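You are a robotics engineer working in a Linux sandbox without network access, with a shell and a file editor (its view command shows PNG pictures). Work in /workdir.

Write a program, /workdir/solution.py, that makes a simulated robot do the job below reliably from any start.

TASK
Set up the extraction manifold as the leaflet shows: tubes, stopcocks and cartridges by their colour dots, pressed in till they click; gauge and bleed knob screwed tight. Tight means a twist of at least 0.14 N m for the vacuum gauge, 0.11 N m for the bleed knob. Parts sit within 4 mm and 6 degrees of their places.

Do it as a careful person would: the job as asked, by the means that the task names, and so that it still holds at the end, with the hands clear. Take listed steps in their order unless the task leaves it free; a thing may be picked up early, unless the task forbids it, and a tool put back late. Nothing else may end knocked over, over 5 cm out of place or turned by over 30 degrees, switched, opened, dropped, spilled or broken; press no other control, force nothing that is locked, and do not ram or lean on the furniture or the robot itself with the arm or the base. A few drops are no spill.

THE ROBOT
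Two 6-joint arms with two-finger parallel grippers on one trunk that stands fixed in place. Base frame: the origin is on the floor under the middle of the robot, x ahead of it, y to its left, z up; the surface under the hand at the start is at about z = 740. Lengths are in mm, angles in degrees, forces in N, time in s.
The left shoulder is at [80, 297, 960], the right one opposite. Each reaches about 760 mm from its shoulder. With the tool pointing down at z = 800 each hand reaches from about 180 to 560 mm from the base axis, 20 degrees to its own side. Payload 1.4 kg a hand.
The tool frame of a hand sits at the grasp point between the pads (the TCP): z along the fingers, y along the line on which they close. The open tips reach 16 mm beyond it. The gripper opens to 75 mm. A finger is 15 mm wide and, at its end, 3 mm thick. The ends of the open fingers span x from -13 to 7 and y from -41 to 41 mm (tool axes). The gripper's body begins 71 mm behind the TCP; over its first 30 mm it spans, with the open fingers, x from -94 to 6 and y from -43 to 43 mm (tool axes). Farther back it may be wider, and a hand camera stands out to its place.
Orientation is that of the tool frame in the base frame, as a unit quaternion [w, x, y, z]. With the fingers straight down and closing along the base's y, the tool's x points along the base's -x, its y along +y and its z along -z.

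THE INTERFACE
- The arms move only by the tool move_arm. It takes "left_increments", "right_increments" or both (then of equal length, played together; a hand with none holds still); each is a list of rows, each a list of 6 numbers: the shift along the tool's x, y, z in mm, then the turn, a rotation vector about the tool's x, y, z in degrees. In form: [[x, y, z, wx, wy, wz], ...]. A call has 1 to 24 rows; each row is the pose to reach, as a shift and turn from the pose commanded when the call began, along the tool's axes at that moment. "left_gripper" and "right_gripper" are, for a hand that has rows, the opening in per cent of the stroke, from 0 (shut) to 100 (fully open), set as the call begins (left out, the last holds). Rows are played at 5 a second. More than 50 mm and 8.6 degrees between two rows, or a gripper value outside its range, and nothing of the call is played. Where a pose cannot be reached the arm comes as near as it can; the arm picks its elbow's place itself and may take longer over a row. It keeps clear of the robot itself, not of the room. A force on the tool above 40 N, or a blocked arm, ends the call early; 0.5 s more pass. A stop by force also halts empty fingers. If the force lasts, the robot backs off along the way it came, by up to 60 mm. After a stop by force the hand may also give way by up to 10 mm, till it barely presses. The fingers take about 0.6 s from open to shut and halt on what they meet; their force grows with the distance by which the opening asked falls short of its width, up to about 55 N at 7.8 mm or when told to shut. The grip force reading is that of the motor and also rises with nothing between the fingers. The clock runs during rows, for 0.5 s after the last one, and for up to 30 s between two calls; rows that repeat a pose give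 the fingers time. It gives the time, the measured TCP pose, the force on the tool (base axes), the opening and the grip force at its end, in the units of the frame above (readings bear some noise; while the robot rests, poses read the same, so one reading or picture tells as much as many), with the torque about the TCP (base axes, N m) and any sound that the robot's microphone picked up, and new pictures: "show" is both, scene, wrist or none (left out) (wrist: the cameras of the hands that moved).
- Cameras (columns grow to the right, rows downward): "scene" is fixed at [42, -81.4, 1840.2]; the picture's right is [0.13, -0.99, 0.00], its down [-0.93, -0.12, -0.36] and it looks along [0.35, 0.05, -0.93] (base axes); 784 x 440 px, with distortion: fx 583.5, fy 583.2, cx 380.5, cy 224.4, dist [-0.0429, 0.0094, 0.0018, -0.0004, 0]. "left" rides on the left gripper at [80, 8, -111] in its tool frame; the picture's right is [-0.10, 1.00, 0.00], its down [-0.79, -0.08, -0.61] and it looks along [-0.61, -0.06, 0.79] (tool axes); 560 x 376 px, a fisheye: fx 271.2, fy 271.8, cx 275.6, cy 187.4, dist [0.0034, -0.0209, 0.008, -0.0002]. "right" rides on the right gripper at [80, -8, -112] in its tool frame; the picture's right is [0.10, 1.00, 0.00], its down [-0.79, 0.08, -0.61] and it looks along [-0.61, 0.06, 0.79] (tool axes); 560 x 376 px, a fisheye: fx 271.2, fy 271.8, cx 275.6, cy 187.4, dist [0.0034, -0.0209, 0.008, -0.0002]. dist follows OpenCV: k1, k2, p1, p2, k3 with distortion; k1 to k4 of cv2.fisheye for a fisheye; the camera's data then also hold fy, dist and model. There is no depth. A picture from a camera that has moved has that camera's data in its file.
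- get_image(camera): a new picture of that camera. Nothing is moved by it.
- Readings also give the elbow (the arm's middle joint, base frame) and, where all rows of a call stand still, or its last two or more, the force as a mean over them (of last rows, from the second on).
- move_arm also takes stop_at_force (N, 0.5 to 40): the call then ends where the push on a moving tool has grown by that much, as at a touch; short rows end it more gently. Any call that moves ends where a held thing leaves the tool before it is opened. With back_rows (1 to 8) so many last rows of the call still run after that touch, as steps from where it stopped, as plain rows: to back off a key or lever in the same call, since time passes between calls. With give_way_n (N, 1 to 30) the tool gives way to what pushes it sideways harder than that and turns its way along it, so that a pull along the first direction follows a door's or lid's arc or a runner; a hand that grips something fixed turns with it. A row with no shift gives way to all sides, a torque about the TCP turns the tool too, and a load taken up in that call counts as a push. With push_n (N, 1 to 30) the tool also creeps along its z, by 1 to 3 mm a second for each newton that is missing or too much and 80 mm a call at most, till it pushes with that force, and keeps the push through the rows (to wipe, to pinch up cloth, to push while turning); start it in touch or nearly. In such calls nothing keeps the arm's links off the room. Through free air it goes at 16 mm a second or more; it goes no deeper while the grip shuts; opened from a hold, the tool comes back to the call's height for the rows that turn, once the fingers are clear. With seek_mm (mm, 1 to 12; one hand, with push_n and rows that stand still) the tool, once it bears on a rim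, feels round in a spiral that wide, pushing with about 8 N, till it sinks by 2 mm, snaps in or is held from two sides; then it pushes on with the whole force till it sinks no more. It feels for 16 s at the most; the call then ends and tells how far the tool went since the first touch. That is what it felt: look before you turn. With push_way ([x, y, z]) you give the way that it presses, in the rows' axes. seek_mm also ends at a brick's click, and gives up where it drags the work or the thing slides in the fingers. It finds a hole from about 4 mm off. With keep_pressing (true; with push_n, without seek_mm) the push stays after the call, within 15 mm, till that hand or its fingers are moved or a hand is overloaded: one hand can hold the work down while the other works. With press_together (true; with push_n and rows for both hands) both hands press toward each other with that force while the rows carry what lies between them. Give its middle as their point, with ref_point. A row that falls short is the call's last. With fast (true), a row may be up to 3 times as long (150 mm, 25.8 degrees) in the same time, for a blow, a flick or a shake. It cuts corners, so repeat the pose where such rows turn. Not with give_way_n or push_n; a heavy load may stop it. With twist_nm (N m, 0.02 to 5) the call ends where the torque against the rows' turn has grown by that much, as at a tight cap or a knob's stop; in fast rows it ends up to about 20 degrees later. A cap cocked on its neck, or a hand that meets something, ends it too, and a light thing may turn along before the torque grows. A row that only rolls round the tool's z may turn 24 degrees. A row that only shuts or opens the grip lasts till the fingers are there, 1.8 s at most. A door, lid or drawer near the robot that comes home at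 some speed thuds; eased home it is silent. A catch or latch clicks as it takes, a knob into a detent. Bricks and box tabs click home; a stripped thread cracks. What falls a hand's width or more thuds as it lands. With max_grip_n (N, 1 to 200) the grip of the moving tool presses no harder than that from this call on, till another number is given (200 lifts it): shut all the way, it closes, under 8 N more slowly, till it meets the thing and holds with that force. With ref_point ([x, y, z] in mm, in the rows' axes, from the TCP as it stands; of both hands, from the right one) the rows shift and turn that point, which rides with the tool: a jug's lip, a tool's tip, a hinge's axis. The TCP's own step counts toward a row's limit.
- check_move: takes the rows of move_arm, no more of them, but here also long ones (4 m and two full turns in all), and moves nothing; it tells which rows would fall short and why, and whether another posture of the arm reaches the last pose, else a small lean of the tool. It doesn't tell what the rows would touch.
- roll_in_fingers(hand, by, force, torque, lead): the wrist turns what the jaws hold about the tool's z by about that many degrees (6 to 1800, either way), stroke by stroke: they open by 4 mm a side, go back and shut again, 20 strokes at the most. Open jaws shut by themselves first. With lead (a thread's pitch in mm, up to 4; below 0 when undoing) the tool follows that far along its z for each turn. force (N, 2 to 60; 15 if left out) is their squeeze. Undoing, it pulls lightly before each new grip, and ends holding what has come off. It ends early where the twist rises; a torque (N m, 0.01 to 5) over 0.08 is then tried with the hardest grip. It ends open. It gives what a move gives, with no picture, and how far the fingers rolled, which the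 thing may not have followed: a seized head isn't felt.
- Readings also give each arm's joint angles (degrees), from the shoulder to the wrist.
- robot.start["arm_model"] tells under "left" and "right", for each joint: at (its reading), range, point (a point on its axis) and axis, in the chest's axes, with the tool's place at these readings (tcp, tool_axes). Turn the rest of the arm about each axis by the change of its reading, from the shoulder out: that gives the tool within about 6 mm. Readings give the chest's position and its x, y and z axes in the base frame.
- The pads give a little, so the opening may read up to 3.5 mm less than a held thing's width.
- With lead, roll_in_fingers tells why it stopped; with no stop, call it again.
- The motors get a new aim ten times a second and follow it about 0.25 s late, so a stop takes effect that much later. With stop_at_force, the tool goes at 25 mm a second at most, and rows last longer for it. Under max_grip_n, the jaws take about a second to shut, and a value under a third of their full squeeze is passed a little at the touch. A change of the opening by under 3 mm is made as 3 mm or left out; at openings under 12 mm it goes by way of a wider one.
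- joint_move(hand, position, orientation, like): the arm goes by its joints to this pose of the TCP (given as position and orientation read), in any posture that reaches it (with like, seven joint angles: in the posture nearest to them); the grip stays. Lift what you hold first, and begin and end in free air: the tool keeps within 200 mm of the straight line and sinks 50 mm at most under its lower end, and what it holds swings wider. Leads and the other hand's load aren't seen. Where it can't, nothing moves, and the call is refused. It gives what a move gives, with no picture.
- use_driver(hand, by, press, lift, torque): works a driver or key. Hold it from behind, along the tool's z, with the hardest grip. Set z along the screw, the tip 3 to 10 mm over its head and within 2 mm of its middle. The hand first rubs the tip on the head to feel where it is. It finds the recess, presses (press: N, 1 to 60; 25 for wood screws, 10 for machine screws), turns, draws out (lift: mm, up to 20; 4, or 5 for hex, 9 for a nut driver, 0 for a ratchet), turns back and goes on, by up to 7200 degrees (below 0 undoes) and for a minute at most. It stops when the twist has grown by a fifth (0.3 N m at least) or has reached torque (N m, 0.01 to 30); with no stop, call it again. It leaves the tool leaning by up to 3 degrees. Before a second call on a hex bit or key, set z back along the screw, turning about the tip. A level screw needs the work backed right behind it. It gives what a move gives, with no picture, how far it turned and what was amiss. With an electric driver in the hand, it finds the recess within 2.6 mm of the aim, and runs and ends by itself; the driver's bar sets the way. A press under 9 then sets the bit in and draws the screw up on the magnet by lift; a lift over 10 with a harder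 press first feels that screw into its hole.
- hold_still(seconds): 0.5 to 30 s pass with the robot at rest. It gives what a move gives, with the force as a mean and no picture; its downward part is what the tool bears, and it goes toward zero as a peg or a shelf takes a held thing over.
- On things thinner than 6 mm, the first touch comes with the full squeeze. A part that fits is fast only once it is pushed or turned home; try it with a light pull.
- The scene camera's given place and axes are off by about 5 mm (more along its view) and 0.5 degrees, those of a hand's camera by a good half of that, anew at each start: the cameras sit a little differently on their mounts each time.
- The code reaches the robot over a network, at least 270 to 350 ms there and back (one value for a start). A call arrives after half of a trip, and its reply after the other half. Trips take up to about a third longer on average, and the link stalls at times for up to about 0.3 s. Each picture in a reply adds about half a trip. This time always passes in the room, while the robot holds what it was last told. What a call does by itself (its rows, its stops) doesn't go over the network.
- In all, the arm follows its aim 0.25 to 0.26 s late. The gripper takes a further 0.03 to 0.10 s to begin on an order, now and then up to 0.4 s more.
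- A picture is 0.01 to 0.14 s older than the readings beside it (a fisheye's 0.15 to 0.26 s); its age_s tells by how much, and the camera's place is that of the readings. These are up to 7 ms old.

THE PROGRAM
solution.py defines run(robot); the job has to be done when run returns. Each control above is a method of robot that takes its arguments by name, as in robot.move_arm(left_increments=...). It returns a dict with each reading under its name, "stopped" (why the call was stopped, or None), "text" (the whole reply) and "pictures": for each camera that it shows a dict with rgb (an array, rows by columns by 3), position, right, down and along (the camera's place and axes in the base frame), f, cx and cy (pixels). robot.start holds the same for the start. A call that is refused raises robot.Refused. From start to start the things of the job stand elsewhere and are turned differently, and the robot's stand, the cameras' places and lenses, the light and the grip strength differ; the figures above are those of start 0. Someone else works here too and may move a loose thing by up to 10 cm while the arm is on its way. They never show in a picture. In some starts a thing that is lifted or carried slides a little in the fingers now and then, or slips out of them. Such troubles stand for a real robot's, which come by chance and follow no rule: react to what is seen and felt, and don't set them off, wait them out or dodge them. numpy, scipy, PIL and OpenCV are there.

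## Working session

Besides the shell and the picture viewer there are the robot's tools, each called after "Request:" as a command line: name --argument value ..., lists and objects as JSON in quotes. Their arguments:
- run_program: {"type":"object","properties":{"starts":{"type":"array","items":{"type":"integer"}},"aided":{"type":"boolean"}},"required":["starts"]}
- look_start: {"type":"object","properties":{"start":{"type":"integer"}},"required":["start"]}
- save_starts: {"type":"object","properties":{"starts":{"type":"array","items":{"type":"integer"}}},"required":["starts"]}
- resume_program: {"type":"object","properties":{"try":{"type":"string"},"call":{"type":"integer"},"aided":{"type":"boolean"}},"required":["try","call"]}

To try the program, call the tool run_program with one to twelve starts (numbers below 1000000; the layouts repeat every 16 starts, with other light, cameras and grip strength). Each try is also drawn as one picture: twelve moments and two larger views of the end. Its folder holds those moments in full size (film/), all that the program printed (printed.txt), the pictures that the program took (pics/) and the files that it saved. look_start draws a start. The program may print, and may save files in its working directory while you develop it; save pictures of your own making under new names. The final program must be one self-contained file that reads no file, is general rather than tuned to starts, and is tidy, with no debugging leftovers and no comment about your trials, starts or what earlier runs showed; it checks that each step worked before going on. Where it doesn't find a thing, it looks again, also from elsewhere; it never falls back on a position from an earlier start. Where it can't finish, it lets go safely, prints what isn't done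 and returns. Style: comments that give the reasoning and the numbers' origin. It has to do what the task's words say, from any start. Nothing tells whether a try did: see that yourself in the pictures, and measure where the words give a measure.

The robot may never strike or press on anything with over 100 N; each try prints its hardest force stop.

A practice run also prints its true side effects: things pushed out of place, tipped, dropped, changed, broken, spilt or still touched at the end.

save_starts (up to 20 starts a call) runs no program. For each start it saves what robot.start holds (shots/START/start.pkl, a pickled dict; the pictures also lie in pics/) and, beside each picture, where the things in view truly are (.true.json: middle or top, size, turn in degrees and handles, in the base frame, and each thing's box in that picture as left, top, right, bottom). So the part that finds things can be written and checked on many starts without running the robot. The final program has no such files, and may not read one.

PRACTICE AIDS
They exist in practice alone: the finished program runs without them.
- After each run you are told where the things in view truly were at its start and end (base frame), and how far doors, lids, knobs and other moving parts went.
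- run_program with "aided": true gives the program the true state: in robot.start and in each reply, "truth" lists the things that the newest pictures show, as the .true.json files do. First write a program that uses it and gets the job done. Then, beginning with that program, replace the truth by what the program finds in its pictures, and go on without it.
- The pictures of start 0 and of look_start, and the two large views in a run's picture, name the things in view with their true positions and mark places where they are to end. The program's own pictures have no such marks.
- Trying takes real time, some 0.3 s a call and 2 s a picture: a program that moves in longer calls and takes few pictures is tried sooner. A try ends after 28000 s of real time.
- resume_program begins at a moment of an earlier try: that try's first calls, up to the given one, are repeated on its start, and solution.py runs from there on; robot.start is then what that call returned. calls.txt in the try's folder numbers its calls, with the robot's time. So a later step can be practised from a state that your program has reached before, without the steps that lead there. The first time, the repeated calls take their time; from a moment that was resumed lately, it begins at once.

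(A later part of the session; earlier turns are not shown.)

```bash
cd /workdir && cat src/d_arm.py src/e_world.py src/f_plan.py
```

```text
# ---------------------------------------------------------------- the arm and its shape

# Lengths and ranges as in robot.start['arm_model'], without the third joint, which is fixed.
# The elbow and the wrist's yaw stop short of the postures in which they lose a direction, and the
# roll short of its end by what its reading may be off.
SIDE = {'left': -1.0, 'right': 1.0}
LIMITS = np.array([[-148, 173], [-88, 118], [28, 175], [-88, 88], [12, 168], [-115, 115.0]])
UPPER_ARM, FOREARM, WRIST, HAND, OFFSET = 264.0, (245.0, 60.0), 74.0, 166.3, 44.0
STROKE = 75.0


def shoulder(hand):
    return np.array([60, -300 * SIDE[hand], 960])


def links(hand, joints):
    """The frame after each joint, and the tool's."""
    side = SIDE[hand]
    return list(itertools.accumulate([
        spun(2, side * joints[0], shoulder(hand)), spun(1, joints[1], (20, 0, 0)),
        spun(1, joints[2] - 90, (0, 0, UPPER_ARM)), spun(1, joints[3], (FOREARM[0], 0, FOREARM[1])),
        spun(2, side * (90 - joints[4]), (WRIST, 0, 0)), spun(0, side * joints[5]),
        spun(1, 90, (HAND, 0, -OFFSET))], np.matmul))


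def posture(hand, T):
    """Joint angles for a tool pose, elbow up. Out of reach, the elbow comes out straight."""
    side = SIDE[hand]
    wrist = T[:3, 3] - HAND * T[:3, 2] - OFFSET * T[:3, 0] - shoulder(hand)
    swing = heading(wrist)
    axes = turn(2, -swing) @ T[:3, :3] @ turn(1, -90)
    yaw = np.degrees(np.arcsin(min(max(axes[1, 0], -1), 1)))
    pitch = np.arctan2(-axes[2, 0], axes[0, 0])
    roll = heading(((turn(1, np.degrees(pitch)) @ turn(2, yaw)).T @ axes)[1:, 1])
    out, up = np.hypot(*wrist[:2]) - 20 - WRIST * np.cos(pitch), wrist[2] + WRIST * np.sin(pitch)
    fore = np.hypot(*FOREARM)
    bend = np.arccos(min(max((out ** 2 + up ** 2 - UPPER_ARM ** 2 - fore ** 2) / (2 * UPPER_ARM * fore), -1), 1))
    lift = np.degrees(np.arctan2(out, up) - np.arctan2(fore * np.sin(bend), UPPER_ARM + fore * np.cos(bend)))
    elbow = np.degrees(bend) + heading(FOREARM)
    return np.array([side * swing, lift, elbow, np.degrees(pitch) - lift - elbow + 90, 90 - side * yaw, side * roll])


def leeway(joints):
    """How far each joint is from the nearer end of its range."""
    return np.minimum(joints - LIMITS[:, 0], LIMITS[:, 1] - joints)


def joint_slopes(hand, joints):
    """How the tool shifts and turns, in its own axes, for a degree of each joint."""
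    frames = links(hand, joints)
    axes = np.array([frame_[:3, k] for frame_, k in zip(frames, (2, 1, 1, 1, 2, 0))])
    levers = frames[6][:3, 3] - np.array([frame_[:3, 3] for frame_ in frames[:6]])
    return np.hstack([np.radians(np.cross(axes, levers)) @ frames[6][:3, :3], axes @ frames[6][:3, :3]]).T


def finger_points():
    """The skin of a finger from its pad at y = 0, as the other hand's camera showed it: a wedge."""
    points = []
    for z in (16, 13, 10, 6, 2, -2, -7, -12, -18, -24, -30, -36, -43, -50, -56, -62):
        far = np.interp(z, (-62, -47, 16), (-94, -58, -7))
        thick = np.interp(z, (-46, -35, -24, -4, 16), (26, 19, 13, 6.5, 2.7))
        xs = np.linspace(far, 7.5, int((7.5 - far) / (4 if z > -10 else 7)) + 2)
        points += [(x, y, z) for x in xs for y in (0, thick)]
        points += [(x, y, z) for x in (far, 7.5) for y in np.arange(5, thick - 2, 6)]
    return np.array(points)


def finger_outline():
    """The open fingers' outline as their own camera sees it: slanted back, outer side, tip."""
    edges = []
    for side in (1, -1):
        for start, end, inward, step in (((-8.9, 37.35, 12), (-41.4, 37.35, -36), EY, 3),
                                         ((8.4, 38.7, 12), (8.5, 43.5, -15), -EY, 2.5),
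                                         ((8.5, 43.5, -15), (8.7, 55.7, -45), -EY, 2.5),
                                         ((5.6, 38.1, 16), (5.6, 39.4, 16), -EX - EZ, 1)):
            mirror = np.array([1, side, 1])
            edges.append(line(mirror * start, mirror * end, mirror * inward, -LIGHT, step, least=-1))
    return np.vstack(edges)


def box_points(x, y, z, step):
    axes = [np.linspace(low, high, int((high - low) / step) + 2) for low, high in (x, y, z)]
    points = np.stack(np.meshgrid(*axes), -1).reshape(-1, 3)
    return points[((points == points.min(0)) | (points == points.max(0))).any(1)]


def balls(start, end, radius):
    count = int(np.linalg.norm(np.subtract(end, start)) / radius * 1.5) + 1
    return np.column_stack([np.linspace(start, end, count), np.full(count, radius)])


FINGER = finger_points()
BODY = box_points((-94, 6), (-43, 43), (-92, -62), 11)


def skin(solids):
    """Points on the surface of these solids, as balls without a radius."""
    parts = []
    for T, half, rounded in solids:
        points = box_points(*zip(-half, half), 12 if half.max() > 60 else 7)
        if rounded:
            points[:, :2] *= rounded / np.maximum(np.hypot(*points[:, :2].T), rounded)[:, None]
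        parts.append(apply(T, points))
    return np.pad(np.vstack(parts), ((0, 0), (0, 1)))


def hand_balls(hand, gap):
    """The hand as points with radii; these grow away from the tips, whose place is known best."""
    points = np.vstack([FINGER + (0, gap / 2, 0), FINGER * (1, -1, 1) - (0, gap / 2, 0), BODY])
    camera = np.array([84, -8 * SIDE[hand], -117])
    return np.vstack([np.column_stack([points, np.clip((6 - points[:, 2]) * 0.04, 0, 4)]),
                      balls((-OFFSET, 0, -110), (-OFFSET, 0, -180), 38), balls((-10, 0, -117), camera, 11),
                      balls(camera, camera, 26)])


def arm_balls(frames):
    """The wrist's motors and the forearm."""
    parts = [(frames[3], balls((10, 0, 0), (74, 0, 0), 42)), (frames[3], balls((68, 0, 40), (68, 0, 72), 42)),
             (frames[2], balls((0, 0, 0), (60, 0, 60), 50)), (frames[2], balls((60, 0, 60), (245, 0, 60), 45))]
    return np.vstack([np.column_stack([apply(T, part[:, :3]), part[:, 3]]) for T, part in parts])


# ---------------------------------------------------------------- the bench

# Where things of this job can lie: within the arms' reach, short of the next bench's kit.
AREA = ((160, 900), (-740, 680))


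class World:
    """All things, where they are believed to be."""

    def __init__(self):
        for kind in ('tank', 'rack', 'lid', 'leaflet', 'tray', 'stand', 'gauge', 'knob', 'plug'):
            setattr(self, kind, Thing(kind))
        self.parts = {kind: [Thing(kind) for _ in COLOURS] for kind in TRAY_ROWS}
        self.things = [self.tank, self.rack, self.lid, self.leaflet, self.tray, self.stand, self.gauge,
                       self.knob, self.plug] + sum(self.parts.values(), [])
        self.stocked = False

    def placed(self, without=()):
        return [t for t in self.things if t.pose is not None and t.holder is None and t not in without]

    def riders(self, thing):
        return [t for t in self.things if t.seat is thing]

    def put(self, thing, T):
        """Give a thing a new pose; what stands in it goes along."""
        for rider in self.riders(thing) if thing.pose is not None else ():
            rider.pose = T @ inverse(thing.pose) @ rider.pose
        thing.pose = T

    def screens(self, without=(), more=()):
        return Solids([s for t in self.placed(without) for s in t.solids(clear=False)] + list(more))

    def edges(self, thing, without=()):
        """A thing's own edges, with those of the parts in it where these stand in plain view."""
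        if thing is self.tray and not self.riders(thing):
            filled = [moved(pose((x, y, z)), Thing(kind).edges) for kind, (y, z, _) in TRAY_ROWS.items()
                      for x in TRAY_X[:5]]
            return np.vstack([thing.edges] + [edges[edges[:, 2] > 45] for edges in filled] * (not self.stocked))
        riders = [r for r in self.riders(thing) if r not in without and thing in (self.tray, self.lid)]
        return np.vstack([thing.edges] + [moved(inverse(thing.pose) @ r.pose, r.edges) for r in riders])
# ---------------------------------------------------------------- planning grips and ways

# The bench top, the beam that carries the arms, and the mast on it.
FURNITURE = [block((0, 1500), (-1500, 1500), (BENCH - 200, BENCH)), block((-150, 165), (-420, 420), (BENCH + 100, 895)),
             block((-150, 40), (-70, 70), (895, 1600))]

# All joints but the first, with the hand drawn in and high over everything on the bench.
TUCKED = (5, 100, 55, 90, 0)

# Round parts: width, the width to open to, and choices of the height that the pads are centred
# on, how far beyond the TCP that lies, and a cost. The tips end 16 mm beyond the TCP.
ROUND_GRIPS = {'tube': (16, 16, ((90, 7, 0), (93, 9, 1), (70, 5, 2), (50, 11, 4), (88, 11, 3))),
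               'cartridge': (15.6, 21, ((45, 6, 0), (36, 8, 1), (50, 11, 2), (70, 4, 4))),
               'stopcock': (12, 12, ((29, 7, 0), (31, 11, 1))), 'plug': (11.4, 11.4, ((20, 9, 0), (21, 12, 1))),
               'gauge': (42, 42, ((29, 4, 0), (30, 9, 1))), 'knob': (26, 26, ((22, 8, 0), (22, 11, 1)))}


class Grip:
    """A way to hold a thing: the tool's pose in the thing's frame. Like grips share their key."""

    def __init__(self, frame, width, span, cost, key, azimuth=0):
        self.frame, self.width, self.span, self.cost, self.key = frame, width, span, cost, key
        self.azimuth = azimuth


def grips(thing, at):
    """The grips on a thing in this pose, with the jaws closing level."""
    if thing.kind == 'rack':
        for azimuth, lean in itertools.product((90, -90, 0, 180), range(-20, 56, 5)):
            width = 6 if azimuth % 180 else 30
            T = tool_pose((0, 0, 97), azimuth, lean) @ pose((0, 0, -4))
            yield Grip(T, width, width, 8 * (width > 6), (azimuth, lean))
    elif thing.kind == 'lid':
        for azimuth, lean, x in itertools.product((0, 180), range(-20, 56, 5), (0, -15, 15, -90, 90)):
            # The lowest corner of the tips stays 2 mm over the plate.
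            drop = 7.5 * abs(np.sin(np.radians(lean))) + 7 * np.cos(np.radians(lean))
            T = tool_pose((x, 0, 32 + drop), azimuth, lean) @ pose((0, 0, -9))
            if abs(x) < 50:
                yield Grip(T, 24, 24, abs(x) / 10 + abs(lean) / 15, (azimuth, lean, x))
    else:
        width, span, places = ROUND_GRIPS[thing.kind]
        up = at[2, :3]
        azimuths = range(0, 360, 10) if abs(up[2]) > 0.9 else (heading(up), heading(-up))
        for azimuth, lean, (height, beyond, cost) in itertools.product(azimuths, range(-180, 180, 5), places):
            if (turn(2, azimuth) @ turn(1, -lean))[:, 2] @ up > 0.2:
                T = tool_pose((0, 0, height), azimuth, lean) @ pose((0, 0, -beyond))
                key = (lean, height, beyond) + (round(azimuth / 10) % 36,) * (thing.kind == 'stopcock')
                yield Grip(T, width, span, cost, key, azimuth)


def clearance(hand, joints, gap, solids, load=None, within=25.0):
    """How far the arm, and the balls of its load in the tool's frame, are from the solids."""
    frames = links(hand, joints)
    least = within
    for part in (hand_balls(hand, gap), load):
        if part is not None:
            for group in (part[part[:, 3] <= 4], part[part[:, 3] > 4]):
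                if len(group):
                    gaps = solids.distance(apply(frames[6], group[:, :3]), least + group[:, 3].max() + 1)
                    least = min(least, (gaps - group[:, 3]).min())
    part = arm_balls(frames)
    return min(least, (solids.distance(part[:, :3], max(least, 0) + 51) - part[:, 3]).min())


def strain(joints):
    """A cost for postures near the joints' ends or with the elbow nearly straight."""
    return (np.maximum(0, 1 - leeway(joints) / 20) ** 2).sum() * 4 + (abs(joints[5]) + abs(joints[4] - 90)) / 60


class Site:
    """A pose in which a thing is taken or put, and the grips that a hand can use there."""

    def __init__(self, world, thing, at, lift, slack, seat=None):
        self.thing, self.at, self.lift, self.slack, self.seat = thing, at, lift, slack, seat
        others = [s for t in world.placed([thing]) for s in t.solids()]
        self.others = Solids(FURNITURE + others)
        self.solids = Solids(FURNITURE + others + self.own_solids())
        self.options, self.checked = {}, {}

    def own_solids(self):
        return self.thing.solids(self.at)

    def reachable(self, hand):
        """For each key, the grips that the joints allow, the easiest first."""
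        if hand not in self.options:
            self.options[hand] = {}
            for grip in grips(self.thing, self.at):
                T = self.at @ grip.frame
                outward = unit(T[:2, 3] - shoulder(hand)[:2])
                if outward @ T[:2, 1] > 0.999 or outward @ (T[:2, 2] - T[:2, 0]) < -0.8:
                    continue
                low = posture(hand, T)
                high = posture(hand, raised(T, self.lift)) if leeway(low).min() > 4 else low
                if leeway(high).min() > 4:
                    self.options[hand].setdefault(grip.key, []).append((strain(low) + strain(high) / 2, grip))
            for entries in self.options[hand].values():
                entries.sort(key=lambda entry: entry[0])
        return self.options[hand]

    def room(self, hand, grip):
        """The least clearance of the open hand on its way straight down to the grip."""
        least = 8.0
        for height in (0, 8, 18, 30, 50, 75, 100):
            if height <= max(self.lift, 30) and least > 0:
                joints = posture(hand, raised(self.at @ grip.frame, height))
                least = min(least, clearance(hand, joints, grip.span + 2 * self.slack, self.solids, within=least))
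        return least

    def best(self, hand, key):
        """Cost and grip of the best free choice for this key, or None."""
        if (hand, key) not in self.checked:
            free = []
            for cost, grip in self.reachable(hand)[key]:
                if len(free) < 3:
                    room = self.room(hand, grip)
                    if room > 0.8:
                        free.append((cost + 10 / room, grip))
            self.checked[hand, key] = min(free, key=lambda entry: entry[0], default=None)
        return self.checked[hand, key]


def transfer(start, end, hands=HANDS, enough=8):
    """The best way to carry a thing from one site to another in one grip: cost, hand, two grips."""
    ranked = []
    for hand in hands:
        here = start.reachable(hand)
        there = end.reachable(hand) if here else {}
        ranked += [(here[key][0][0] + there[key][0][0] + here[key][0][1].cost, hand, key) for key in here if key in there]
    ways = []
    for _, hand, key in sorted(ranked, key=lambda entry: entry[0]):
        take = start.best(hand, key)
        put = take and end.best(hand, key)
        if put:
            ways.append((take[0] + put[0] + take[1].cost, hand, take[1], put[1]))
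            if len(ways) >= enough:
                break
    return min(ways, key=lambda way: way[0], default=None)




def sweep(hand, start, end):
    """About how far the hand's outermost points go, and how far it turns, between two postures."""
    tools = [links(hand, start + (end - start) * share)[6] for share in np.linspace(0, 1, 5)]
    corners = np.array([apply(T, [(0, 0, 16), (100, 0, -120), (-90, 0, -70)]) for T in tools])
    return (4 * np.linalg.norm(np.diff(corners, axis=0), axis=2).max(),
            4 * max(apart(A, B)[1] for A, B in zip(tools, tools[1:])))


def find_way(hand, start, end, gap, load, solids, opening=None):
    """Postures that lead from one to the other in straight joint moves, clear of the solids.

    The shortest chain through a few postures above both ends is tried; a leg that comes too near
    to something is struck out. The margin shrinks toward the ends, to what they have themselves.
    The fingers take their new opening as the last leg begins.
    """
    def room(joints, gaps):
        return min(clearance(hand, joints, some, solids, load, 50) for some in gaps)

    def is_free(leg):
        a, b = vias[list(leg)]
        length, share = sweep(hand, a, b)[0] + 1, 0.0
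        while share < 1:
            joints = a + (b - a) * share
            place = links(hand, joints)[6][:3, 3]
            spare = room(joints, [gap] if leg[1] != 1 or opening is None else [opening] + [gap] * bool(share * length < 60))
            spare -= min(margin, *[own - 1 + 0.12 * np.linalg.norm(place - T[:3, 3]) for T, own in ends])
            if spare < 0:
                return False
            share += max(spare, 5) / length
        return True

    ends = [(links(hand, joints)[6], room(joints, [some])) for joints, some in ((start, gap), (end, opening or gap))]
    nodes = [np.r_[joints[0], TUCKED] for joints in (start, end)]
    for (T, _), height, back in itertools.product(ends, (35, 70, 120, 180, 250), (0, 0.6)):
        inward = unit((shoulder(hand) - T[:3, 3]) * (1, 1, 0))
        nodes.append(posture(hand, pose(height * (EZ + back * inward)) @ T))
    random = np.random.default_rng(0)
    for margin, extra in ((22, 0), (12, 1), (6, 3)):
        vias = np.vstack([nodes] + [nodes + random.normal(0, (6, 6, 6, 15, 15, 25), np.shape(nodes)) for _ in range(extra)])
        vias = np.vstack([start, end, np.clip(vias, LIMITS[:, 0] + 4, LIMITS[:, 1] - 4)])
        costs = np.linalg.norm((vias[:, None] - vias) * (8, 8, 7, 4, 3, 2), axis=2) + 30
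        checked = set()
        for _ in range(400):
            before = dijkstra(costs, indices=1, return_predecessors=True)[1]
            if before[0] < 0:
                break
            chain = [0]
            while chain[-1] != 1:
                chain.append(before[chain[-1]])
            for leg in zip(chain, chain[1:]):
                if leg not in checked and not is_free(leg):
                    costs[leg] = costs[leg[::-1]] = np.inf
                    break
                checked.add(leg)
            else:
                return vias[chain]
    raise Trouble('there is no free way for the arm')


def best_stroke(site):
    """The hand and grips that turn a round thing farthest: hand, grip at the start, angle."""
    ranked = []
    for hand in HANDS:
        for key, entries in site.reachable(hand).items():
            if key[0] % 10 == 0 and -20 <= key[0] <= 60 and entries[0][1].cost == 0:
                free = {grip.azimuth: (cost, grip) for cost, grip in entries if cost < 6 and clearance(
                    hand, posture(hand, site.at @ grip.frame), grip.span + 2 * site.slack, site.others, within=5) > 4}
                for azimuth, (_, grip) in free.items():
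                    run = list(itertools.takewhile(free.__contains__, ((azimuth - 10 * k) % 360 for k in range(16))))
                    ranked.append((10 * len(run) - 10 - 6 * max(free[a][0] for a in run), hand, grip, 10 * len(run) - 10))
    for _, hand, grip, angle in sorted(ranked, key=lambda entry: -entry[0]):
        if angle >= 20 and site.room(hand, grip) > 2:
            return hand, grip, angle
    raise Trouble(f'no hand can turn the {site.thing.name}')
```

```bash
cd /workdir && cat src/g_belief.py src/h_scout.py src/i_hands.py
```

```text
# ---------------------------------------------------------------- where the hands truly are

class Belief:
    """A Kalman filter over the errors of the arms' readings and of the things' places.

    An arm's error is a row in its tool frame. It is made of offsets of the joints, which drift with
    the posture as the links sag, of a smooth rest, and of a part that holds only near the posture
    of the last picture. The spreads are those that pictures of a fixed thing showed.
    """
    OFFSETS, DRIFTS = np.array([0.4, 0.9, 0.6, 1.5, 1.6, 2.3]), np.array([0.4, 0.76, 0.2, 1.0, 1.6, 0.1])
    SMOOTH, LOCAL = np.repeat([2.0, 0.3], 3), np.repeat([1.0, 0.15], 3)
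    WAVES = np.random.default_rng(0).normal(size=(14, 6)) / 80
    MIDDLE = np.array([10, 35, 110, 0, 90, 0])

    def __init__(self, world):
        self.world = world
        self.anchors = dict.fromkeys(HANDS, self.MIDDLE)
        sizes = [self.terms('left', self.MIDDLE).shape[1]] * 2 + [6] * len(world.things)
        ends = np.cumsum(sizes)
        self.slots = {key: np.arange(end - size, end) for key, size, end in zip([*HANDS, *world.things], sizes, ends)}
        self.mean, self.covariance = np.zeros(ends[-1]), np.eye(ends[-1])

    def nearness(self, hand, joints):
        return np.exp(-0.5 * (np.linalg.norm(joints - self.anchors[hand]) / 30) ** 2)

    def terms(self, hand, joints):
        slopes, phases = joint_slopes(hand, joints), self.WAVES @ joints
        waves = np.r_[0.7, np.r_[np.sin(phases), np.cos(phases)] / np.sqrt(len(phases))]
        return np.hstack([np.diag(self.LOCAL) * self.nearness(hand, joints), slopes * self.OFFSETS,
                          np.kron((joints - self.MIDDLE) / 195, slopes * self.DRIFTS),
                          np.kron(waves, np.diag(self.SMOOTH))])

    def error(self, hand, joints):
        return from_row(self.terms(hand, joints) @ self.mean[self.slots[hand]])

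    def spread(self, key, joints=None):
        """The spread of a thing's row, or of a hand's at these joints."""
        terms = np.eye(6) if joints is None else self.terms(key, joints)
        return np.sqrt(np.diag(terms @ self.covariance[np.ix_(self.slots[key], self.slots[key])] @ terms.T))

    def loosen(self, key, spread, kept=1.0):
        """Add doubt to a thing's place, or to the local part of a hand's; keep a share of the old."""
        slot = self.slots[key][:6]
        self.mean[slot] *= kept
        self.covariance[slot] *= kept
        self.covariance[:, slot] *= kept
        self.covariance[slot, slot] += np.square(spread)

    def arrive(self, hand, joints):
        """Move the local part to a new posture; friction renews a little of it even in the same."""
        kept = 0.9 * self.nearness(hand, joints)
        self.loosen(hand, np.sqrt(1 - kept ** 2), kept)
        self.anchors[hand] = joints

    def learn(self, hand, joints, fit, seen):
        """Take in what a fit says about the hand and the things seen, each with its number in it."""
        numbers = [0, *seen.values()]
        cells = np.concatenate([6 * k + np.arange(6) for k in numbers])
        spreads = np.concatenate([fit.spreads[k] for k in numbers])
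        # Taking the fit's own prior out again leaves what the picture alone has told.
        certainty = np.linalg.inv(fit.covariance[np.ix_(cells, cells)])
        pull, certainty = certainty @ fit.rows.ravel()[cells], certainty - np.eye(len(cells))
        terms = np.zeros((len(cells), len(self.mean)))
        terms[:6, self.slots[hand]] = self.terms(hand, joints)
        for row, thing in enumerate(seen, 1):
            terms[6 * row + np.arange(6), self.slots[thing]] = 1
        terms /= spreads[:, None]
        cross = self.covariance @ terms.T
        gain = cross @ np.linalg.inv(np.eye(len(cells)) + certainty @ terms @ cross)
        self.mean += gain @ pull
        self.covariance -= gain @ certainty @ cross.T
        self.covariance = (self.covariance + self.covariance.T) / 2
        for thing in self.world.placed():
            if thing.seat is None:
                self.world.put(thing, nudged(thing.pose, self.mean[self.slots[thing]]))
            self.mean[self.slots[thing]] = 0


class View:
    """A hand's picture with the readings that belong to it."""

    def __init__(self, arm, data):
        self.arm, self.data, self.gap = arm, data, arm.gap
        self.read = Picture(data).place @ inverse(arm.given_mount)
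        self.joints = posture(arm.hand, self.read)
        self.load, self.hold = arm.load, arm.hold

    def picture(self):
        picture, view = Picture(self.data), inverse(self.arm.mount)
        for side in (1, -1):
            finger = FINGER * (1, side, 1) + (0, side * self.gap / 2, 0)
            for part in (finger[finger[:, 2] > -31], finger[finger[:, 2] < -29]):
                picture.hide(apply(view, part))
        picture.hide(apply(view, BODY))
        return picture

    def tool(self):
        return self.read @ self.arm.belief.error(self.arm.hand, self.joints)

    def camera(self):
        return self.tool() @ self.arm.mount


class Arm:
    """One arm, moved by true poses: what the belief knows of its error is allowed for."""

    def __init__(self, robot, hand, belief):
        self.robot, self.hand, self.belief = robot, hand, belief
        self.load = self.hold = None
        self.note(robot.start)
        self.mount = self.given_mount = inverse(self.read) @ Picture(robot.start['pictures'][hand]).place

    def note(self, reply):
        quaternion = np.roll(reply[self.hand + '_orientation'], -1)
        self.read = pose(reply[self.hand + '_position'], Rotation.from_quat(quaternion).as_matrix())
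        self.joints = np.delete(reply[self.hand + '_joint angles'], 2)
        self.gap = reply[self.hand + '_finger_gap']
        self.force = np.array(reply[self.hand + '_wrist_force'])
        self.stopped, self.text = reply.get('stopped'), reply.get('text', '')

    def place(self):
        return self.read @ self.belief.error(self.hand, self.joints)

    def view(self):
        view = View(self, self.robot.get_image(camera=self.hand)['pictures'][self.hand])
        self.read, self.joints = view.read, view.joints
        return view

    def calibrate(self, views):
        """Find the camera's place on the hand from the open fingers, the one sharp thing in a mean."""
        picture = Picture({**views[0].data, 'rgb': np.mean([view.data['rgb'] for view in views], 0)})
        fit = Fit(picture, pose(), self.given_mount, [0] * 6)
        if fit.add(finger_outline(), pose(), [2.5, 2.5, 3, 0.3, 0.3, 0.3], held=True):
            self.mount = inverse(fit.view(1))

    def play(self, rows, opening=None, **options):
        if opening is not None:
            options[self.hand + '_gripper'] = float(np.clip(100 * opening / STROKE, 0, 100))
        self.note(self.robot.move_arm(**{self.hand + '_increments': np.round(rows, 3).tolist()}, **options))
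        return not self.stopped

    def follow(self, poses, **options):
        """Go through true poses; False if stopped.

        The rows count from the reading, so a sag or a lag that stays the same is allowed for.
        """
        for first in range(0, len(poses), 24):
            joints, rows, last = self.joints, [], np.zeros(6)
            for T in poses[first:first + 24]:
                for _ in range(2):
                    aim = T @ inverse(self.belief.error(self.hand, joints))
                    joints = posture(self.hand, aim)
                # A row may be 50 mm and 8.6 degrees from the one before.
                step = to_row(inverse(from_row(last)) @ inverse(self.read) @ aim)
                step /= max(1, np.linalg.norm(step[:3]) / 49, np.linalg.norm(step[3:]) / 8.4)
                last = to_row(from_row(last) @ from_row(step))
                rows.append(last)
            if not self.play(rows, **options):
                return False
        return True

    def line(self, T, step=8.0, **options):
        start = self.place()
        row = to_row(inverse(start) @ T)
        count = int(max(np.linalg.norm(row[:3]), 3 * np.linalg.norm(row[3:])) / step) + 1
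        return self.follow([start @ from_row(row * (k + 1) / count) for k in range(count)], **options)

    def swing(self, end, **options):
        """A straight move of the joints that starts and ends softly."""
        start = posture(self.hand, self.place())
        length, angle = sweep(self.hand, start, end)
        count = int(max(length / 26, angle / 5)) + 3
        shares = (1 - np.cos(np.pi * np.arange(1, count + 1) / count)) / 2
        if not self.follow([links(self.hand, start + (end - start) * share)[6] for share in shares], **options):
            raise Trouble(f'the {self.hand} arm was stopped on its way')

    def grip(self, opening, **options):
        self.play(np.zeros((3, 6)), opening, **options)
# ---------------------------------------------------------------- finding things

# The large things, and how well each tells the camera's pose.
LANDMARKS = {'tank': 1.0, 'tray': 1.0, 'rack': 1.0, 'lid': 1.2, 'stand': 0.3, 'leaflet': 0.2}
# The merit that a thing in good view reaches and that other things taken for it do not.
CONVINCING = dict(tank=110, tray=150, rack=110, lid=140, stand=68, leaflet=52,
                  gauge=36, knob=18, cartridge=18, tube=18, stopcock=12, plug=12)
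# The survey: rings round the shoulder (radius, lean) and the first joint's angles on each. At 990
# the hand is over all but the leaflet, which stands beyond the outer ring.
TOUR = ((210, 0, (-45, 5, 55)), (310, 5, (45, 15, -15, -45)), (400, 22, (-25, 5, 35)))
PARKED = np.array([-50, *TUCKED])


class Sighting:
    """A place at which a view seems to show a thing."""

    def __init__(self, view, fit, start):
        self.view, self.fit, self.start = view, fit, start
        self.share, self.count = fit.last['share'], fit.last['count']
        self.merit = self.count * (1.6 - 0.6 / self.share)
        self.pose = nudged(start, fit.change(1))


class Scout:
    """Moves the arms through free air and keeps the world up to date from their pictures."""

    def __init__(self, robot):
        self.world = World()
        self.belief = Belief(self.world)
        self.arms = {hand: Arm(robot, hand, self.belief) for hand in HANDS}

    def offer(self, fit, edges, at, spread, screens, least):
        origin = pose(at[:3, 3])
        return fit.add(moved(inverse(origin) @ at, edges), origin, spread, screens=screens, least=least)

    def match(self, view, focus=()):
        """Fit the known things to a view and learn from it. Gives the fit and the things seen."""
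        world, belief, hand = self.world, self.belief, view.arm.hand
        belief.arrive(hand, view.joints)
        picture, tool, camera = view.picture(), view.tool(), inverse(view.camera())
        fit = Fit(picture, tool, view.arm.mount, 1.3 * belief.spread(hand, view.joints))
        screens = world.screens(more=view.load.solids(tool @ view.hold, False) if view.load else ())
        shown = {}
        for thing in world.placed():
            points = apply(camera @ thing.pose, thing.edges[:, POINT])
            if thing.seat is None and (thing in focus or thing.kind not in RESTS):
                shown[thing] = (picture.shows(points) & (np.linalg.norm(points, axis=1) < 600)).mean()
        seen = {}
        # Large things in full view come first: they are hard to mistake, and narrow the search.
        for thing in sorted(shown, key=lambda t: -shown[t] * LANDMARKS.get(t.kind, 0)):
            if shown[thing] > 0.2:
                belief.loosen(thing, np.array([0.2, 0.2, 0, 0, 0, 0.1]) * (thing is not world.tank))
                spread = 1.3 * belief.spread(thing) + (0.4, 0.4, 0.2, 0.1, 0.1, 0.3)
                number = self.offer(fit, world.edges(thing, focus), thing.pose, spread, screens, 0.55)
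                if number:
                    seen[thing] = number
        if seen:
            belief.learn(hand, view.joints, fit, seen)
        if view.load:
            # Between flat pads a thing can only slide along them and swing about the closing line.
            pads = pose((0, 0, 8))
            number = fit.add(moved(inverse(pads) @ view.hold, view.load.edges), pads, (1.2, 0.5, 1.2, 1, 2, 1),
                             held=True, screens=screens)
            if number:
                seen[view.load] = number
                view.arm.hold = fit.pose(number) @ inverse(pads) @ view.hold
        return fit, seen

    def scan(self, view, thing, area=AREA):
        """Search a view for a thing that rests on the bench. Gives sightings, the best first."""
        world, picture, camera = self.world, view.picture(), view.camera()
        without = [thing] + world.riders(thing)
        taken = Solids([s for t in world.placed(without) for s in t.solids(clear=t is not world.tank)])
        edges, found = world.edges(thing), []
        # What the camera's pose may be off by shows as a thing that floats or leans.
        doubt = self.belief.spread(view.arm.hand, view.joints)
        spread = [4, 4, 2 + doubt[:3].max(), *[0.5 + doubt[3:].max()] * 2, 8 if thing.kind in RESTS else 2.5]
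        for rest in RESTS.get(thing.kind, [pose()]):
            if thing.kind in RESTS:
                headings = [0] if abs(rest[2, 2]) > 0.9 else range(0, 360, 9)
            else:
                headings = range(-135, -45, 2) if thing is world.leaflet else range(0, 360, 4)
            for T in candidates(picture, camera, edges, thing.marks(), rest, area, taken, headings):
                fit = Fit(picture, view.tool(), view.arm.mount, [0.1] * 3 + [0.01] * 3)
                if self.offer(fit, edges, T @ rest, spread, world.screens(without, thing.solids(T @ rest, False)), 0.45):
                    found.append(Sighting(view, fit, T @ rest))
        return sorted(found, key=lambda sighting: -sighting.merit)

    def accept(self, thing, sighting):
        view = sighting.view
        thing.seat = thing.holder = None
        self.world.put(thing, sighting.start)
        self.belief.loosen(thing, (40, 40, 0.3, 0.1, 0.1, 10), kept=0)
        self.belief.arrive(view.arm.hand, view.joints)
        self.belief.learn(view.arm.hand, view.joints, sighting.fit, {thing: 1})

    def obstacles(self, without=()):
        return Solids(FURNITURE + [s for t in self.world.placed(without) for s in t.solids()])

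    def travel(self, arm, end, opening=None):
        """Move an arm to a posture or a pose, after the other one has got out of the way."""
        for other in self.arms.values():
            if other is not arm and np.abs(other.joints - PARKED).max() > 10 and end is not PARKED:
                self.travel(other, PARKED)
        end = posture(arm.hand, end) if end.ndim == 2 else end
        load = skin(arm.load.solids(arm.hold)) if arm.load else None
        way = find_way(arm.hand, posture(arm.hand, arm.place()), end, arm.gap, load, self.obstacles(), opening)
        for k, joints in enumerate(way[1:], 2):
            arm.swing(joints, opening=opening if k == len(way) else None)

    def tour(self, move):
        """Pictures of the whole bench from both hands."""
        views = []
        for arm in (self.arms['right'], self.arms['left']):
            for radius, lean, swings in TOUR:
                for swing in swings:
                    joints = posture(arm.hand, tool_pose(shoulder(arm.hand) + (radius, 0, 30), 0, lean))
                    move(arm, np.r_[swing, joints[1:]], opening=STROKE)
                    views.append(arm.view())
            move(arm, PARKED)
        return views

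    def look_at(self, point, skip=0):
        """Point a hand at a spot from close by; `skip` passes over the views that were best."""
        options, solids, screens = [], self.obstacles(), self.world.screens()
        glass = Solids(self.world.tank.solids() if self.world.tank.pose is not None else [])
        for hand, aside, lean, distance in itertools.product(HANDS, range(-90, 91, 30), (0, 20, 40), (100, 150, 220)):
            T = tool_pose(point, heading(point - shoulder(hand)) + aside, lean) @ pose((0, 0, -distance))
            joints, eye = posture(hand, T), apply(T, self.arms[hand].mount[:3, 3])
            if leeway(joints).min() > 5 and clearance(hand, joints, STROKE, solids) > 20:
                hidden = [screened(point[None], eye, some, 0, 25)[0] for some in (screens, glass)]
                options.append((strain(joints) + distance / 25 + abs(lean - 25) / 15 + 20 * hidden[0] + 3 * hidden[1], hand, T))
        chosen = []
        for _, hand, T in sorted(options, key=lambda option: option[0]):
            if all(apart(T, other)[1] > 45 for _, other in chosen):
                chosen.append((hand, T))
        if not chosen:
            raise Trouble('no hand can look there')
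        hand, T = chosen[skip % len(chosen)]
        self.travel(self.arms[hand], T, STROKE)
        return self.arms[hand].view()

    def inspect(self, thing, point, radius, tries=2):
        """Look for a thing round a spot from close by, and take it into the world if it is there."""
        area = [(max(middle - radius, low), min(middle + radius, high)) for middle, (low, high) in zip(point, AREA)]
        for skip in range(tries):
            view = self.look_at(np.array([*point[:2], BENCH + 20]), skip)
            self.match(view)
            sightings = self.scan(view, thing, area)
            if sightings and sightings[0].merit >= CONVINCING[thing.kind]:
                self.accept(thing, sightings[0])
                self.match(view, [thing])
                return True
        return False

    def search(self, thing, views):
        """Find a thing in the views of a tour: whatever looks like it gets a closer look."""
        doubtful, tried = [], []

        def holds(sighting):
            middle = apply(sighting.pose, thing.edges[:, POINT].mean(0))
            if any(np.linalg.norm(middle - other) < 25 for other in tried):
                return False
            tried.append(middle)
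            return self.inspect(thing, middle, 50 if thing.kind in RESTS else 170)

        for view in views:
            for sighting in self.scan(view, thing)[:2]:
                if sighting.merit >= 0.8 * CONVINCING[thing.kind] and sighting.share > 0.75 and holds(sighting):
                    return
                doubtful.append(sighting)
        if not any(holds(sighting) for sighting in sorted(doubtful, key=lambda s: -s.merit)[:8]):
            raise Trouble(f'the {thing.name} is not to be seen')

    def read_tray(self, views):
        """Tell by their bands' colours which parts stand in which holes of the tray."""
        world = self.world
        holes = [(kind, world.tray.pose @ pose((x, y, z))) for kind, (y, z, _) in TRAY_ROWS.items() for x in TRAY_X]
        screens = world.screens(more=[s for kind, T in holes for s in Thing(kind).solids(T)])
        votes, counts = np.zeros((len(holes), len(COLOURS))), np.full(len(holes), 1e-6)
        for view in views:
            picture, camera = view.picture(), view.camera()
            for k, (kind, T) in enumerate(holes):
                radius, low, high = BANDS[kind]
                toward = heading(camera[:3, 3] - T[:3, 3])
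                band = np.array([T[:3, 3] + turn(2, toward + side) @ (radius, 0, z)
                                 for side in (-35, 0, 35) for z in np.linspace(low + 2, high - 2, 4)])
                seen = apply(inverse(camera), band[~screened(band, camera[:3, 3], screens)])
                seen = seen[picture.shows(seen) & (np.linalg.norm(seen, axis=1) < 450)]
                votes[k] += [picture.is_colour(picture.project(seen), colour).sum() for colour in COLOURS]
                counts[k] += len(seen)
        shares = votes / counts[:, None]
        for row, kind in enumerate(TRAY_ROWS):
            table = shares[6 * row:6 * row + 6].T
            for part, colour, hole in zip(world.parts[kind], *linear_sum_assignment(-table)):
                part.paint(COLOURS[colour])
                if table[colour, hole] > 0.3:
                    part.pose, part.seat = holes[6 * row + hole][1], world.tray
        world.plug.pose, world.plug.seat = holes[12 + shares[12:].max(1).argmin()][1], world.tray
        world.stocked = True

    def survey(self):
        world = self.world
        self.arms['left'].swing(PARKED)
        views = self.tour(lambda arm, joints, **options: arm.swing(joints, **options))
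        for arm in self.arms.values():
            arm.calibrate([view for view in views if view.arm is arm])
        large, best = [getattr(world, kind) for kind in LANDMARKS], {}
        for view in views:
            self.match(view)
            for thing in large:
                for sighting in self.scan(view, thing)[:1] if thing.pose is None else ():
                    if sighting.merit >= CONVINCING[thing.kind] and sighting.share > 0.8:
                        self.accept(thing, sighting)
                    elif thing not in best or sighting.merit > best[thing].merit:
                        best[thing] = sighting
        if world.leaflet.pose is None and world.leaflet in best:
            self.accept(world.leaflet, best[world.leaflet])
        for view in views:
            self.match(view)
        for thing in large:
            if thing.pose is None:
                self.search(thing, views)
        close = self.look_at(apply(world.tray.pose, (0, -10, 100)))
        self.match(close)
        self.read_tray(views + [close])
        for thing in world.things:
            if thing.pose is None:
                self.search(thing, views)
# ---------------------------------------------------------------- taking and placing

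class Handler(Scout):
    """Takes things and puts them down, each time aiming from a picture taken just before."""

    def take(self, arm, site, grip):
        thing = site.thing
        self.travel(arm, raised(thing.pose @ grip.frame, site.lift), grip.span + 2 * site.slack)
        self.match(arm.view(), [thing])
        arm.line(raised(thing.pose @ grip.frame, site.lift / 2), 5)
        arm.line(thing.pose @ grip.frame, 4, stop_at_force=10)
        hold = inverse(arm.place()) @ thing.pose
        arm.grip(0)
        arm.load, arm.hold, thing.holder, thing.seat = thing, squared(hold, grip), arm, None
        arm.line(raised(arm.place(), site.lift))

    def hover(self, arm, goal, height):
        self.travel(arm, raised(goal, height) @ inverse(arm.hold))
        self.match(arm.view())

    def lower(self, arm, goal, height, step=3, **options):
        return arm.line(raised(goal, height) @ inverse(arm.hold), step, **options)

    def height(self, arm, goal):
        """How far the thing in the hand is off its goal, in the goal's axes."""
        return to_row(inverse(goal) @ arm.place() @ arm.hold)

    def shift(self, arm, way, count=1, **options):
        step = arm.read[:3, :3].T @ way
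        return arm.play([np.r_[step * (k + 1) / count, 0, 0, 0] for k in range(count)], **options)

    def release(self, arm, opening, lift):
        thing = arm.load
        self.world.put(thing, arm.place() @ arm.hold)
        arm.grip(opening)
        arm.load = thing.holder = None
        arm.line(raised(arm.place(), lift))


def squared(hold, grip):
    """The pads bring a thing into the middle and square it to themselves; the rest stays."""
    row = to_row(hold @ grip.frame)
    return from_row(row * (1, 0, 1, 0, 1, 0)) @ inverse(grip.frame)
```

```bash
cd /workdir && cat dev/harness.py dev/mk.sh dev/x4.py dev/x3.py dev/rp.py dev/tr.sh dev/mo.py dev/t10.py; ls dev | tail -20; ls runs
```

```text
# ================================================================ development only
import pickle, time, sys, re, os, traceback, glob
np.set_printoptions(precision=1,suppress=True,linewidth=220)
class Log:
    def __init__(s,r,n=0):
        s.r=r; s.start=r.start; s.Refused=r.Refused; s.f=open('log.pkl','wb'); s.n=n; s.put('start',{},r.start); s.truth={}
    def put(s,name,kw,out):
        o=out
        if isinstance(out,dict):
            o=dict(out)
            if 'pictures' in o: o['pictures']={c:{k:(cv2.imencode('.png',v)[1].tobytes() if k=='rgb' else v) for k,v in p.items()} for c,p in o['pictures'].items()}
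        pickle.dump((s.n,name,kw,o),s.f); s.f.flush(); s.n+=1
    def __getattr__(s,name):
        def call(**kw):
            try: out=getattr(s.r,name)(**kw)
            except s.r.Refused as e:
                s.put(name,kw,{'refused':str(e)}); raise
            s.put(name,kw,out); s.last=out
            for t in out.get('truth') or []: s.truth[t['name']]=t
            return out
        return call
LOG=None; T0=time.time(); OUT=None
def say(*a):
    print(f'[{LOG.n-1} {time.time()-T0:.0f}s]',*a,file=OUT,flush=True)
def drawfit(fit,sc=2):
    p=fit.picture; im=cv2.resize(p.rgb,None,fx=sc,fy=sc,interpolation=cv2.INTER_CUBIC)
    for k,it in enumerate(fit.items,1):
        for u in p.project(apply(fit.view(k),fit.visible(k)[:,POINT])): cv2.circle(im,tuple(np.round(((u+.5)*sc-.5)*4).astype(int)),4,(0,255,0) if it['held'] else (255,0,255),-1,cv2.LINE_AA,2)
    return im
_match=Scout.match
def match(self,view,*a,**k):
    before=view.tool(); sp=self.belief.spread(view.arm.hand,view.joints)
    fit,seen=_match(self,view,*a,**k)
    say('look',view.arm.hand[0],'d',to_row(inverse(before)@view.tool()),' '.join(f"{t.name.replace(' ','_')}:{fit.items[n-1]['count']}/{fit.items[n-1]['share']*100:.0f}" for t,n in seen.items()),*(['HELD',fit.change(seen[view.load])] if view.load in seen else ['HELD?',fit.last['count'],round(fit.last['share'],2)] if view.load else []))
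    if view.n==LOG.n-1: cv2.imwrite(f'f{view.n:04d}.jpg',drawfit(fit)[::-1,::-1,::-1],[1,85])
    return fit,seen
Scout.match=match
_vi=View.__init__
def vi(self,*a): _vi(self,*a); self.n=LOG.n-1
View.__init__=vi
_accept=Scout.accept
def accept(self,thing,s):
    _accept(self,thing,s); say('found',thing.name,'in',s.view.n,s.count,round(s.share,2),thing.pose[:3,3],thing.pose[:3,2],round(heading(thing.pose[:,0]),1))
Scout.accept=accept
_scan=Scout.scan
def scan(self,view,thing,*a):
    r=_scan(self,view,thing,*a)
    if r and (a or thing.kind in RESTS): say('scan',thing.name,view.n,' '.join(f'{s.merit:.0f}/{s.share*100:.0f}@{s.pose[0,3]:.0f},{s.pose[1,3]:.0f}^{s.pose[2,2]:.0f}' for s in r[:3]))
    return r
Scout.scan=scan
_play=Arm.play
def play(self,rows,opening=None,**o):
    r0=self.read; ok=_play(self,rows,opening,**o); want=r0@from_row(np.array(rows[-1],float))
    extra=[l[:150] for l in self.text.split('\n') if not re.match(r'(left|right)_|time|chest|stops so|(left|right) joints allow|truth',l)]
    say(self.hand[0],len(rows),'d',self.read[:3,3]-r0[:3,3],'err',self.read[:3,3]-want[:3,3],round(apart(self.read,want)[1],1),'at',self.place()[:3,3],'F',self.force,'gap',self.gap,{**o,**({} if opening is None else {'open':round(float(opening),1)})} or '',*extra)
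    return ok
Arm.play=play
class Pk(pickle.Pickler):
    def persistent_id(s,o):
        if isinstance(o,Log): return 'LOG'
        if isinstance(o,type) and globals().get(o.__name__) is o and o.__module__==Scout.__module__: return o.__name__
class Un(pickle.Unpickler):
    def persistent_load(s,n): return LOG if n=='LOG' else globals()[n]
def checkpoint(job,tag=''):
    with open(f's{LOG.n-1:04d}.pkl','wb') as f: Pk(f).dump(job)
    say('CHECKPOINT',tag)
def begin(robot,resume=None):
    global LOG,OUT
    OUT=open('trace.txt','w')
    if resume and robot.start['time']>0:
        LOG=Log(robot,resume[1]); job=Un(open(glob.glob(f'/workdir/runs/{resume[0]}*/s{resume[1]:04d}.pkl')[0],'rb')).load()
        return LOG,job
    LOG=Log(robot); return LOG,None
#!/bin/bash
cd /workdir; cat src/*.py dev/harness.py dev/$1 > solution.py; python -m py_compile solution.py && rm -rf __pycache__
def run(robot):
    robot,job=begin(robot); job=Handler(robot); rng=np.random.default_rng(1); out=[]
    job.arms['left'].swing(PARKED); job.arms['right'].swing(PARKED)
    body=Solids(FURNITURE[1:])
    for h in HANDS:
        arm=job.arms[h]; arm.swing(np.array([20,25,100,30,90,0.])); n=0
        while n<(260 if h=='right' else 80):
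            T=tool_pose((0,SIDE[h]*rng.uniform(-560,180),rng.uniform(755,960)),rng.uniform(-130,130),rng.uniform(-30,85))
            xs=[x for x in range(480,120,-5) if leeway(posture(h,pose((x,0,0))@T)).min()>3]
            c=np.array([clearance(h,posture(h,pose((x,0,0))@T),40,body,within=70) for x in xs])
            if len(xs)<8 or c[0]<45 or c.min()>12: continue
            i=max(0,np.flatnonzero(c<45)[0]-1); xs=xs[i:i+22]
            if (np.diff(xs)!=-5).any(): continue
            Ts=[pose((x,0,0))@T for x in xs]; Ts=[pose((30,0,60))@Ts[0]]+Ts
            try: r=robot.check_move(**{h+'_increments':[to_row(inverse(arm.read)@A).tolist() for A in Ts]})
            except robot.Refused as e: r={'text':'REF '+str(e)}
            out.append((h,Ts,r['text'])); n+=1
        arm.swing(PARKED)
    pickle.dump(out,open('body.pkl','wb')); print(out[-1][2][:600]); print(out[-2][2][:600])
def run(robot):
    robot,job=begin(robot,('011',73)); w=job.world; t=w.gauge; arm=job.arms['right']
    try:
        job.release(arm,54,30)
        t.pose=w.tank.pose@pose((*VALVE_HOLES[t.kind],BLOCK_TOP-6)); t.seat=w.tank
        site=Site(w,t,t.pose,30,4); h,g,ang=best_stroke(site); arm=job.arms[h]; say(h,g.key,g.azimuth,ang)
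        job.travel(arm,raised(t.pose@g.frame,30),52); job.match(arm.view())
        arm.line(raised(t.pose@g.frame,12),5); arm.line(t.pose@g.frame,4,stop_at_force=10); checkpoint(job)
        for k in range(8):
            job.match(arm.view())
            arm.grip(0,max_grip_n=12); say('grip',robot.last[h+'_finger_force'],robot.last[h+'_ft_torque'])
            for part in range(2):
                ok=arm.follow([t.pose@spun(2,-a)@g.frame for a in np.arange(5,ang/2+1,5)+part*ang/2],twist_nm=0.15)
                say('torque',np.array(robot.last[h+'_ft_torque'])*100,job.height(type('A',(),dict(place=arm.place,hold=inverse(g.frame))),t.pose))
                if not ok: break
            job.match(arm.view())
            arm.grip(52); now=to_row(inverse(t.pose)@arm.place()@inverse(g.frame))[5]
            arm.follow([t.pose@spun(2,a)@g.frame for a in np.linspace(now,0,int(-now/7)+2)[1:]])
            checkpoint(job)
    except Exception: traceback.print_exc(file=sys.stdout)
# offline: load a checkpoint and logged pictures
from lib import *
import io
class Un(pickle.Unpickler):
    def persistent_load(s,n): return None if n=='LOG' else globals()[n]
def state(run,n): return Un(open(glob.glob(f'/workdir/runs/{run}*/s{n:04d}.pkl')[0],'rb')).load()
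def views(job,run):
    out={}
    for i,c,p,r,_ in pics(run+'*'):
        if c!='scene':
            job.arms[c].gap=r[c+'_finger_gap']; out[i]=View(job.arms[c],p)
    return out
#!/bin/bash
# tr.sh from to [run] : lines of the newest trace
d=$(ls -d /workdir/runs/${3}* | tail -1); awk -F'[[ ]' -v a=${1:-0} -v b=${2:-99999} '$2>=a && $2<=b' $d/trace.txt | sed -e 's/ the force on the tool changed by as much.*/ TOUCH/' -e 's/  */ /g' -e 's/\[ /[/g' -e 's/ \]/]/g' -e "s/'//g" | cut -c1-${W:-260}
import sys,glob,cv2,numpy as np
# mo.py run cols scale n1 n2 ... : montage of overlay pictures (r prefix = raw)
d=sorted(glob.glob(f'/workdir/runs/{sys.argv[1]}*'))[-1]; cols=int(sys.argv[2]); crop=sys.argv[3]; ims=[]
for a in sys.argv[4:]:
    if a[0]=='r':
        im=cv2.imread(sorted(glob.glob(f'{d}/pics/{int(a[1:]):03d}_*.png'))[0]); im=cv2.resize(im[::-1,::-1] if im.shape[1]==560 else im,(1120,752),interpolation=cv2.INTER_CUBIC)
    else: im=cv2.imread(f'{d}/f{int(a):04d}.jpg')
    im=im[260:752,280:840].copy() if crop=='c' else cv2.resize(im,None,fx=float(crop),fy=float(crop),interpolation=cv2.INTER_AREA)
    cv2.putText(im,a,(4,18),0,.6,(0,255,255),2); ims.append(im)
while len(ims)%cols: ims.append(0*ims[0])
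cv2.imwrite('/workdir/v/a.png',np.vstack([np.hstack(ims[i:i+cols]) for i in range(0,len(ims),cols)]))
from t6 import *
def full(s):
    w=layout(s); L=pickle.load(open(f'full{s}.pkl','rb'))
    for t in w.things:
        if L[t.name] is not None: t.pose=L[t.name]
    if s==15: w.leaflet.pose=w.tank.pose@pose((-30,180,0)); w.stand.pose=w.tank.pose@pose((130,-190,0)); w.knob.pose=pose((220,-236,740)); w.gauge.pose=pose((230,-100,740))
    if s==6: w.gauge.pose=spun(2,180,(227,-392,740))@RESTS['gauge'][1]
    if s in(8,12): w.knob.pose=w.knob.pose@RESTS['knob'][2]
    if s==7: w.parts['cartridge'][0].pose=pose((400,380,740))@RESTS['cartridge'][0]
    return w
def desc(way,a,b):
    if way is None: return '--'
    c,h,g1,g2=way; T1=a.at@g1.frame; T2=b.at@g2.frame
    return f'{h[0]}{c:.0f}{list(g1.key)}az{heading(-T1[:,0]+T1[:,2]*0):.0f}/{heading(-T2[:,0]):.0f} r{a.room(h,g1):.1f}/{b.room(h,g2):.1f}'.replace(' ','',len(g1.key)-1)
if __name__=='__main__':
  for s in map(int,sys.argv[1:]):
    w=full(s); T=w.tank.pose; t0=time.time(); out=[]
    def go(t,at,l1,l2,s1=5,s2=2.5):
        a=Site(w,t,t.pose,l1,s1); b=Site(w,t,at,l2,s2); way=transfer(a,b,enough=3)
        if way: out.append(t.name[:3]+':'+way[1][0]+str(way[2].key[0 if t.kind not in('rack','lid') else 1]))
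        else:
            f=lambda S:''.join(h[0] for h in HANDS if any(S.best(h,k) for k in S.reachable(h)))
            out.append(t.name[:3]+':X('+f(a)+'>'+f(b)+')')
        t.seat=None; t.pose=at
    for t in (w.gauge,w.knob): go(t,T@pose((*VALVE_HOLES[t.kind],BLOCK_TOP-9)),30,25,8)
    go(w.rack,T@pose((0,0,7)),30,125); out.append('|')
    by=lambda k:sorted(w.parts[k],key=lambda t:-PORTS[t.colour])
    for t in by('tube'): go(t,w.rack.pose@pose((PORTS[t.colour],0,4)),35,60,4,2)
    out.append('|'); go(w.lid,T@pose((0,0,102)),30,35); out.append('|')
    for t in by('stopcock'): go(t,w.lid.pose@pose((PORTS[t.colour],0,34)),25,25)
    go(w.plug,w.lid.pose@pose((90,0,34)),25,25); out.append('|')
    for t in by('cartridge'): go(t,w.lid.pose@pose((PORTS[t.colour],0,61)),35,30,3,2)
    print(s,' '.join(out),round(time.time()-t0),flush=True)
t10.py
t11.py
t12.py
t13.py
t14.py
t15.py
t2.py
t3.py
t4.py
t5.py
t6.py
t7.py
t8.py
t9.py
tl.py
tr.sh
x1.py
x2.py
x3.py
x4.py
002_start1
003_start1
004_start1
005_start0
005_start2
005_start3
005_start4
005_start5
005_start6
005_start7
005_start8
006_start1
006_start10
006_start11
006_start12
006_start13
006_start14
006_start15
006_start9
007_start2
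008_start1
010_start1
011_start1
012_start1
013_start1
```

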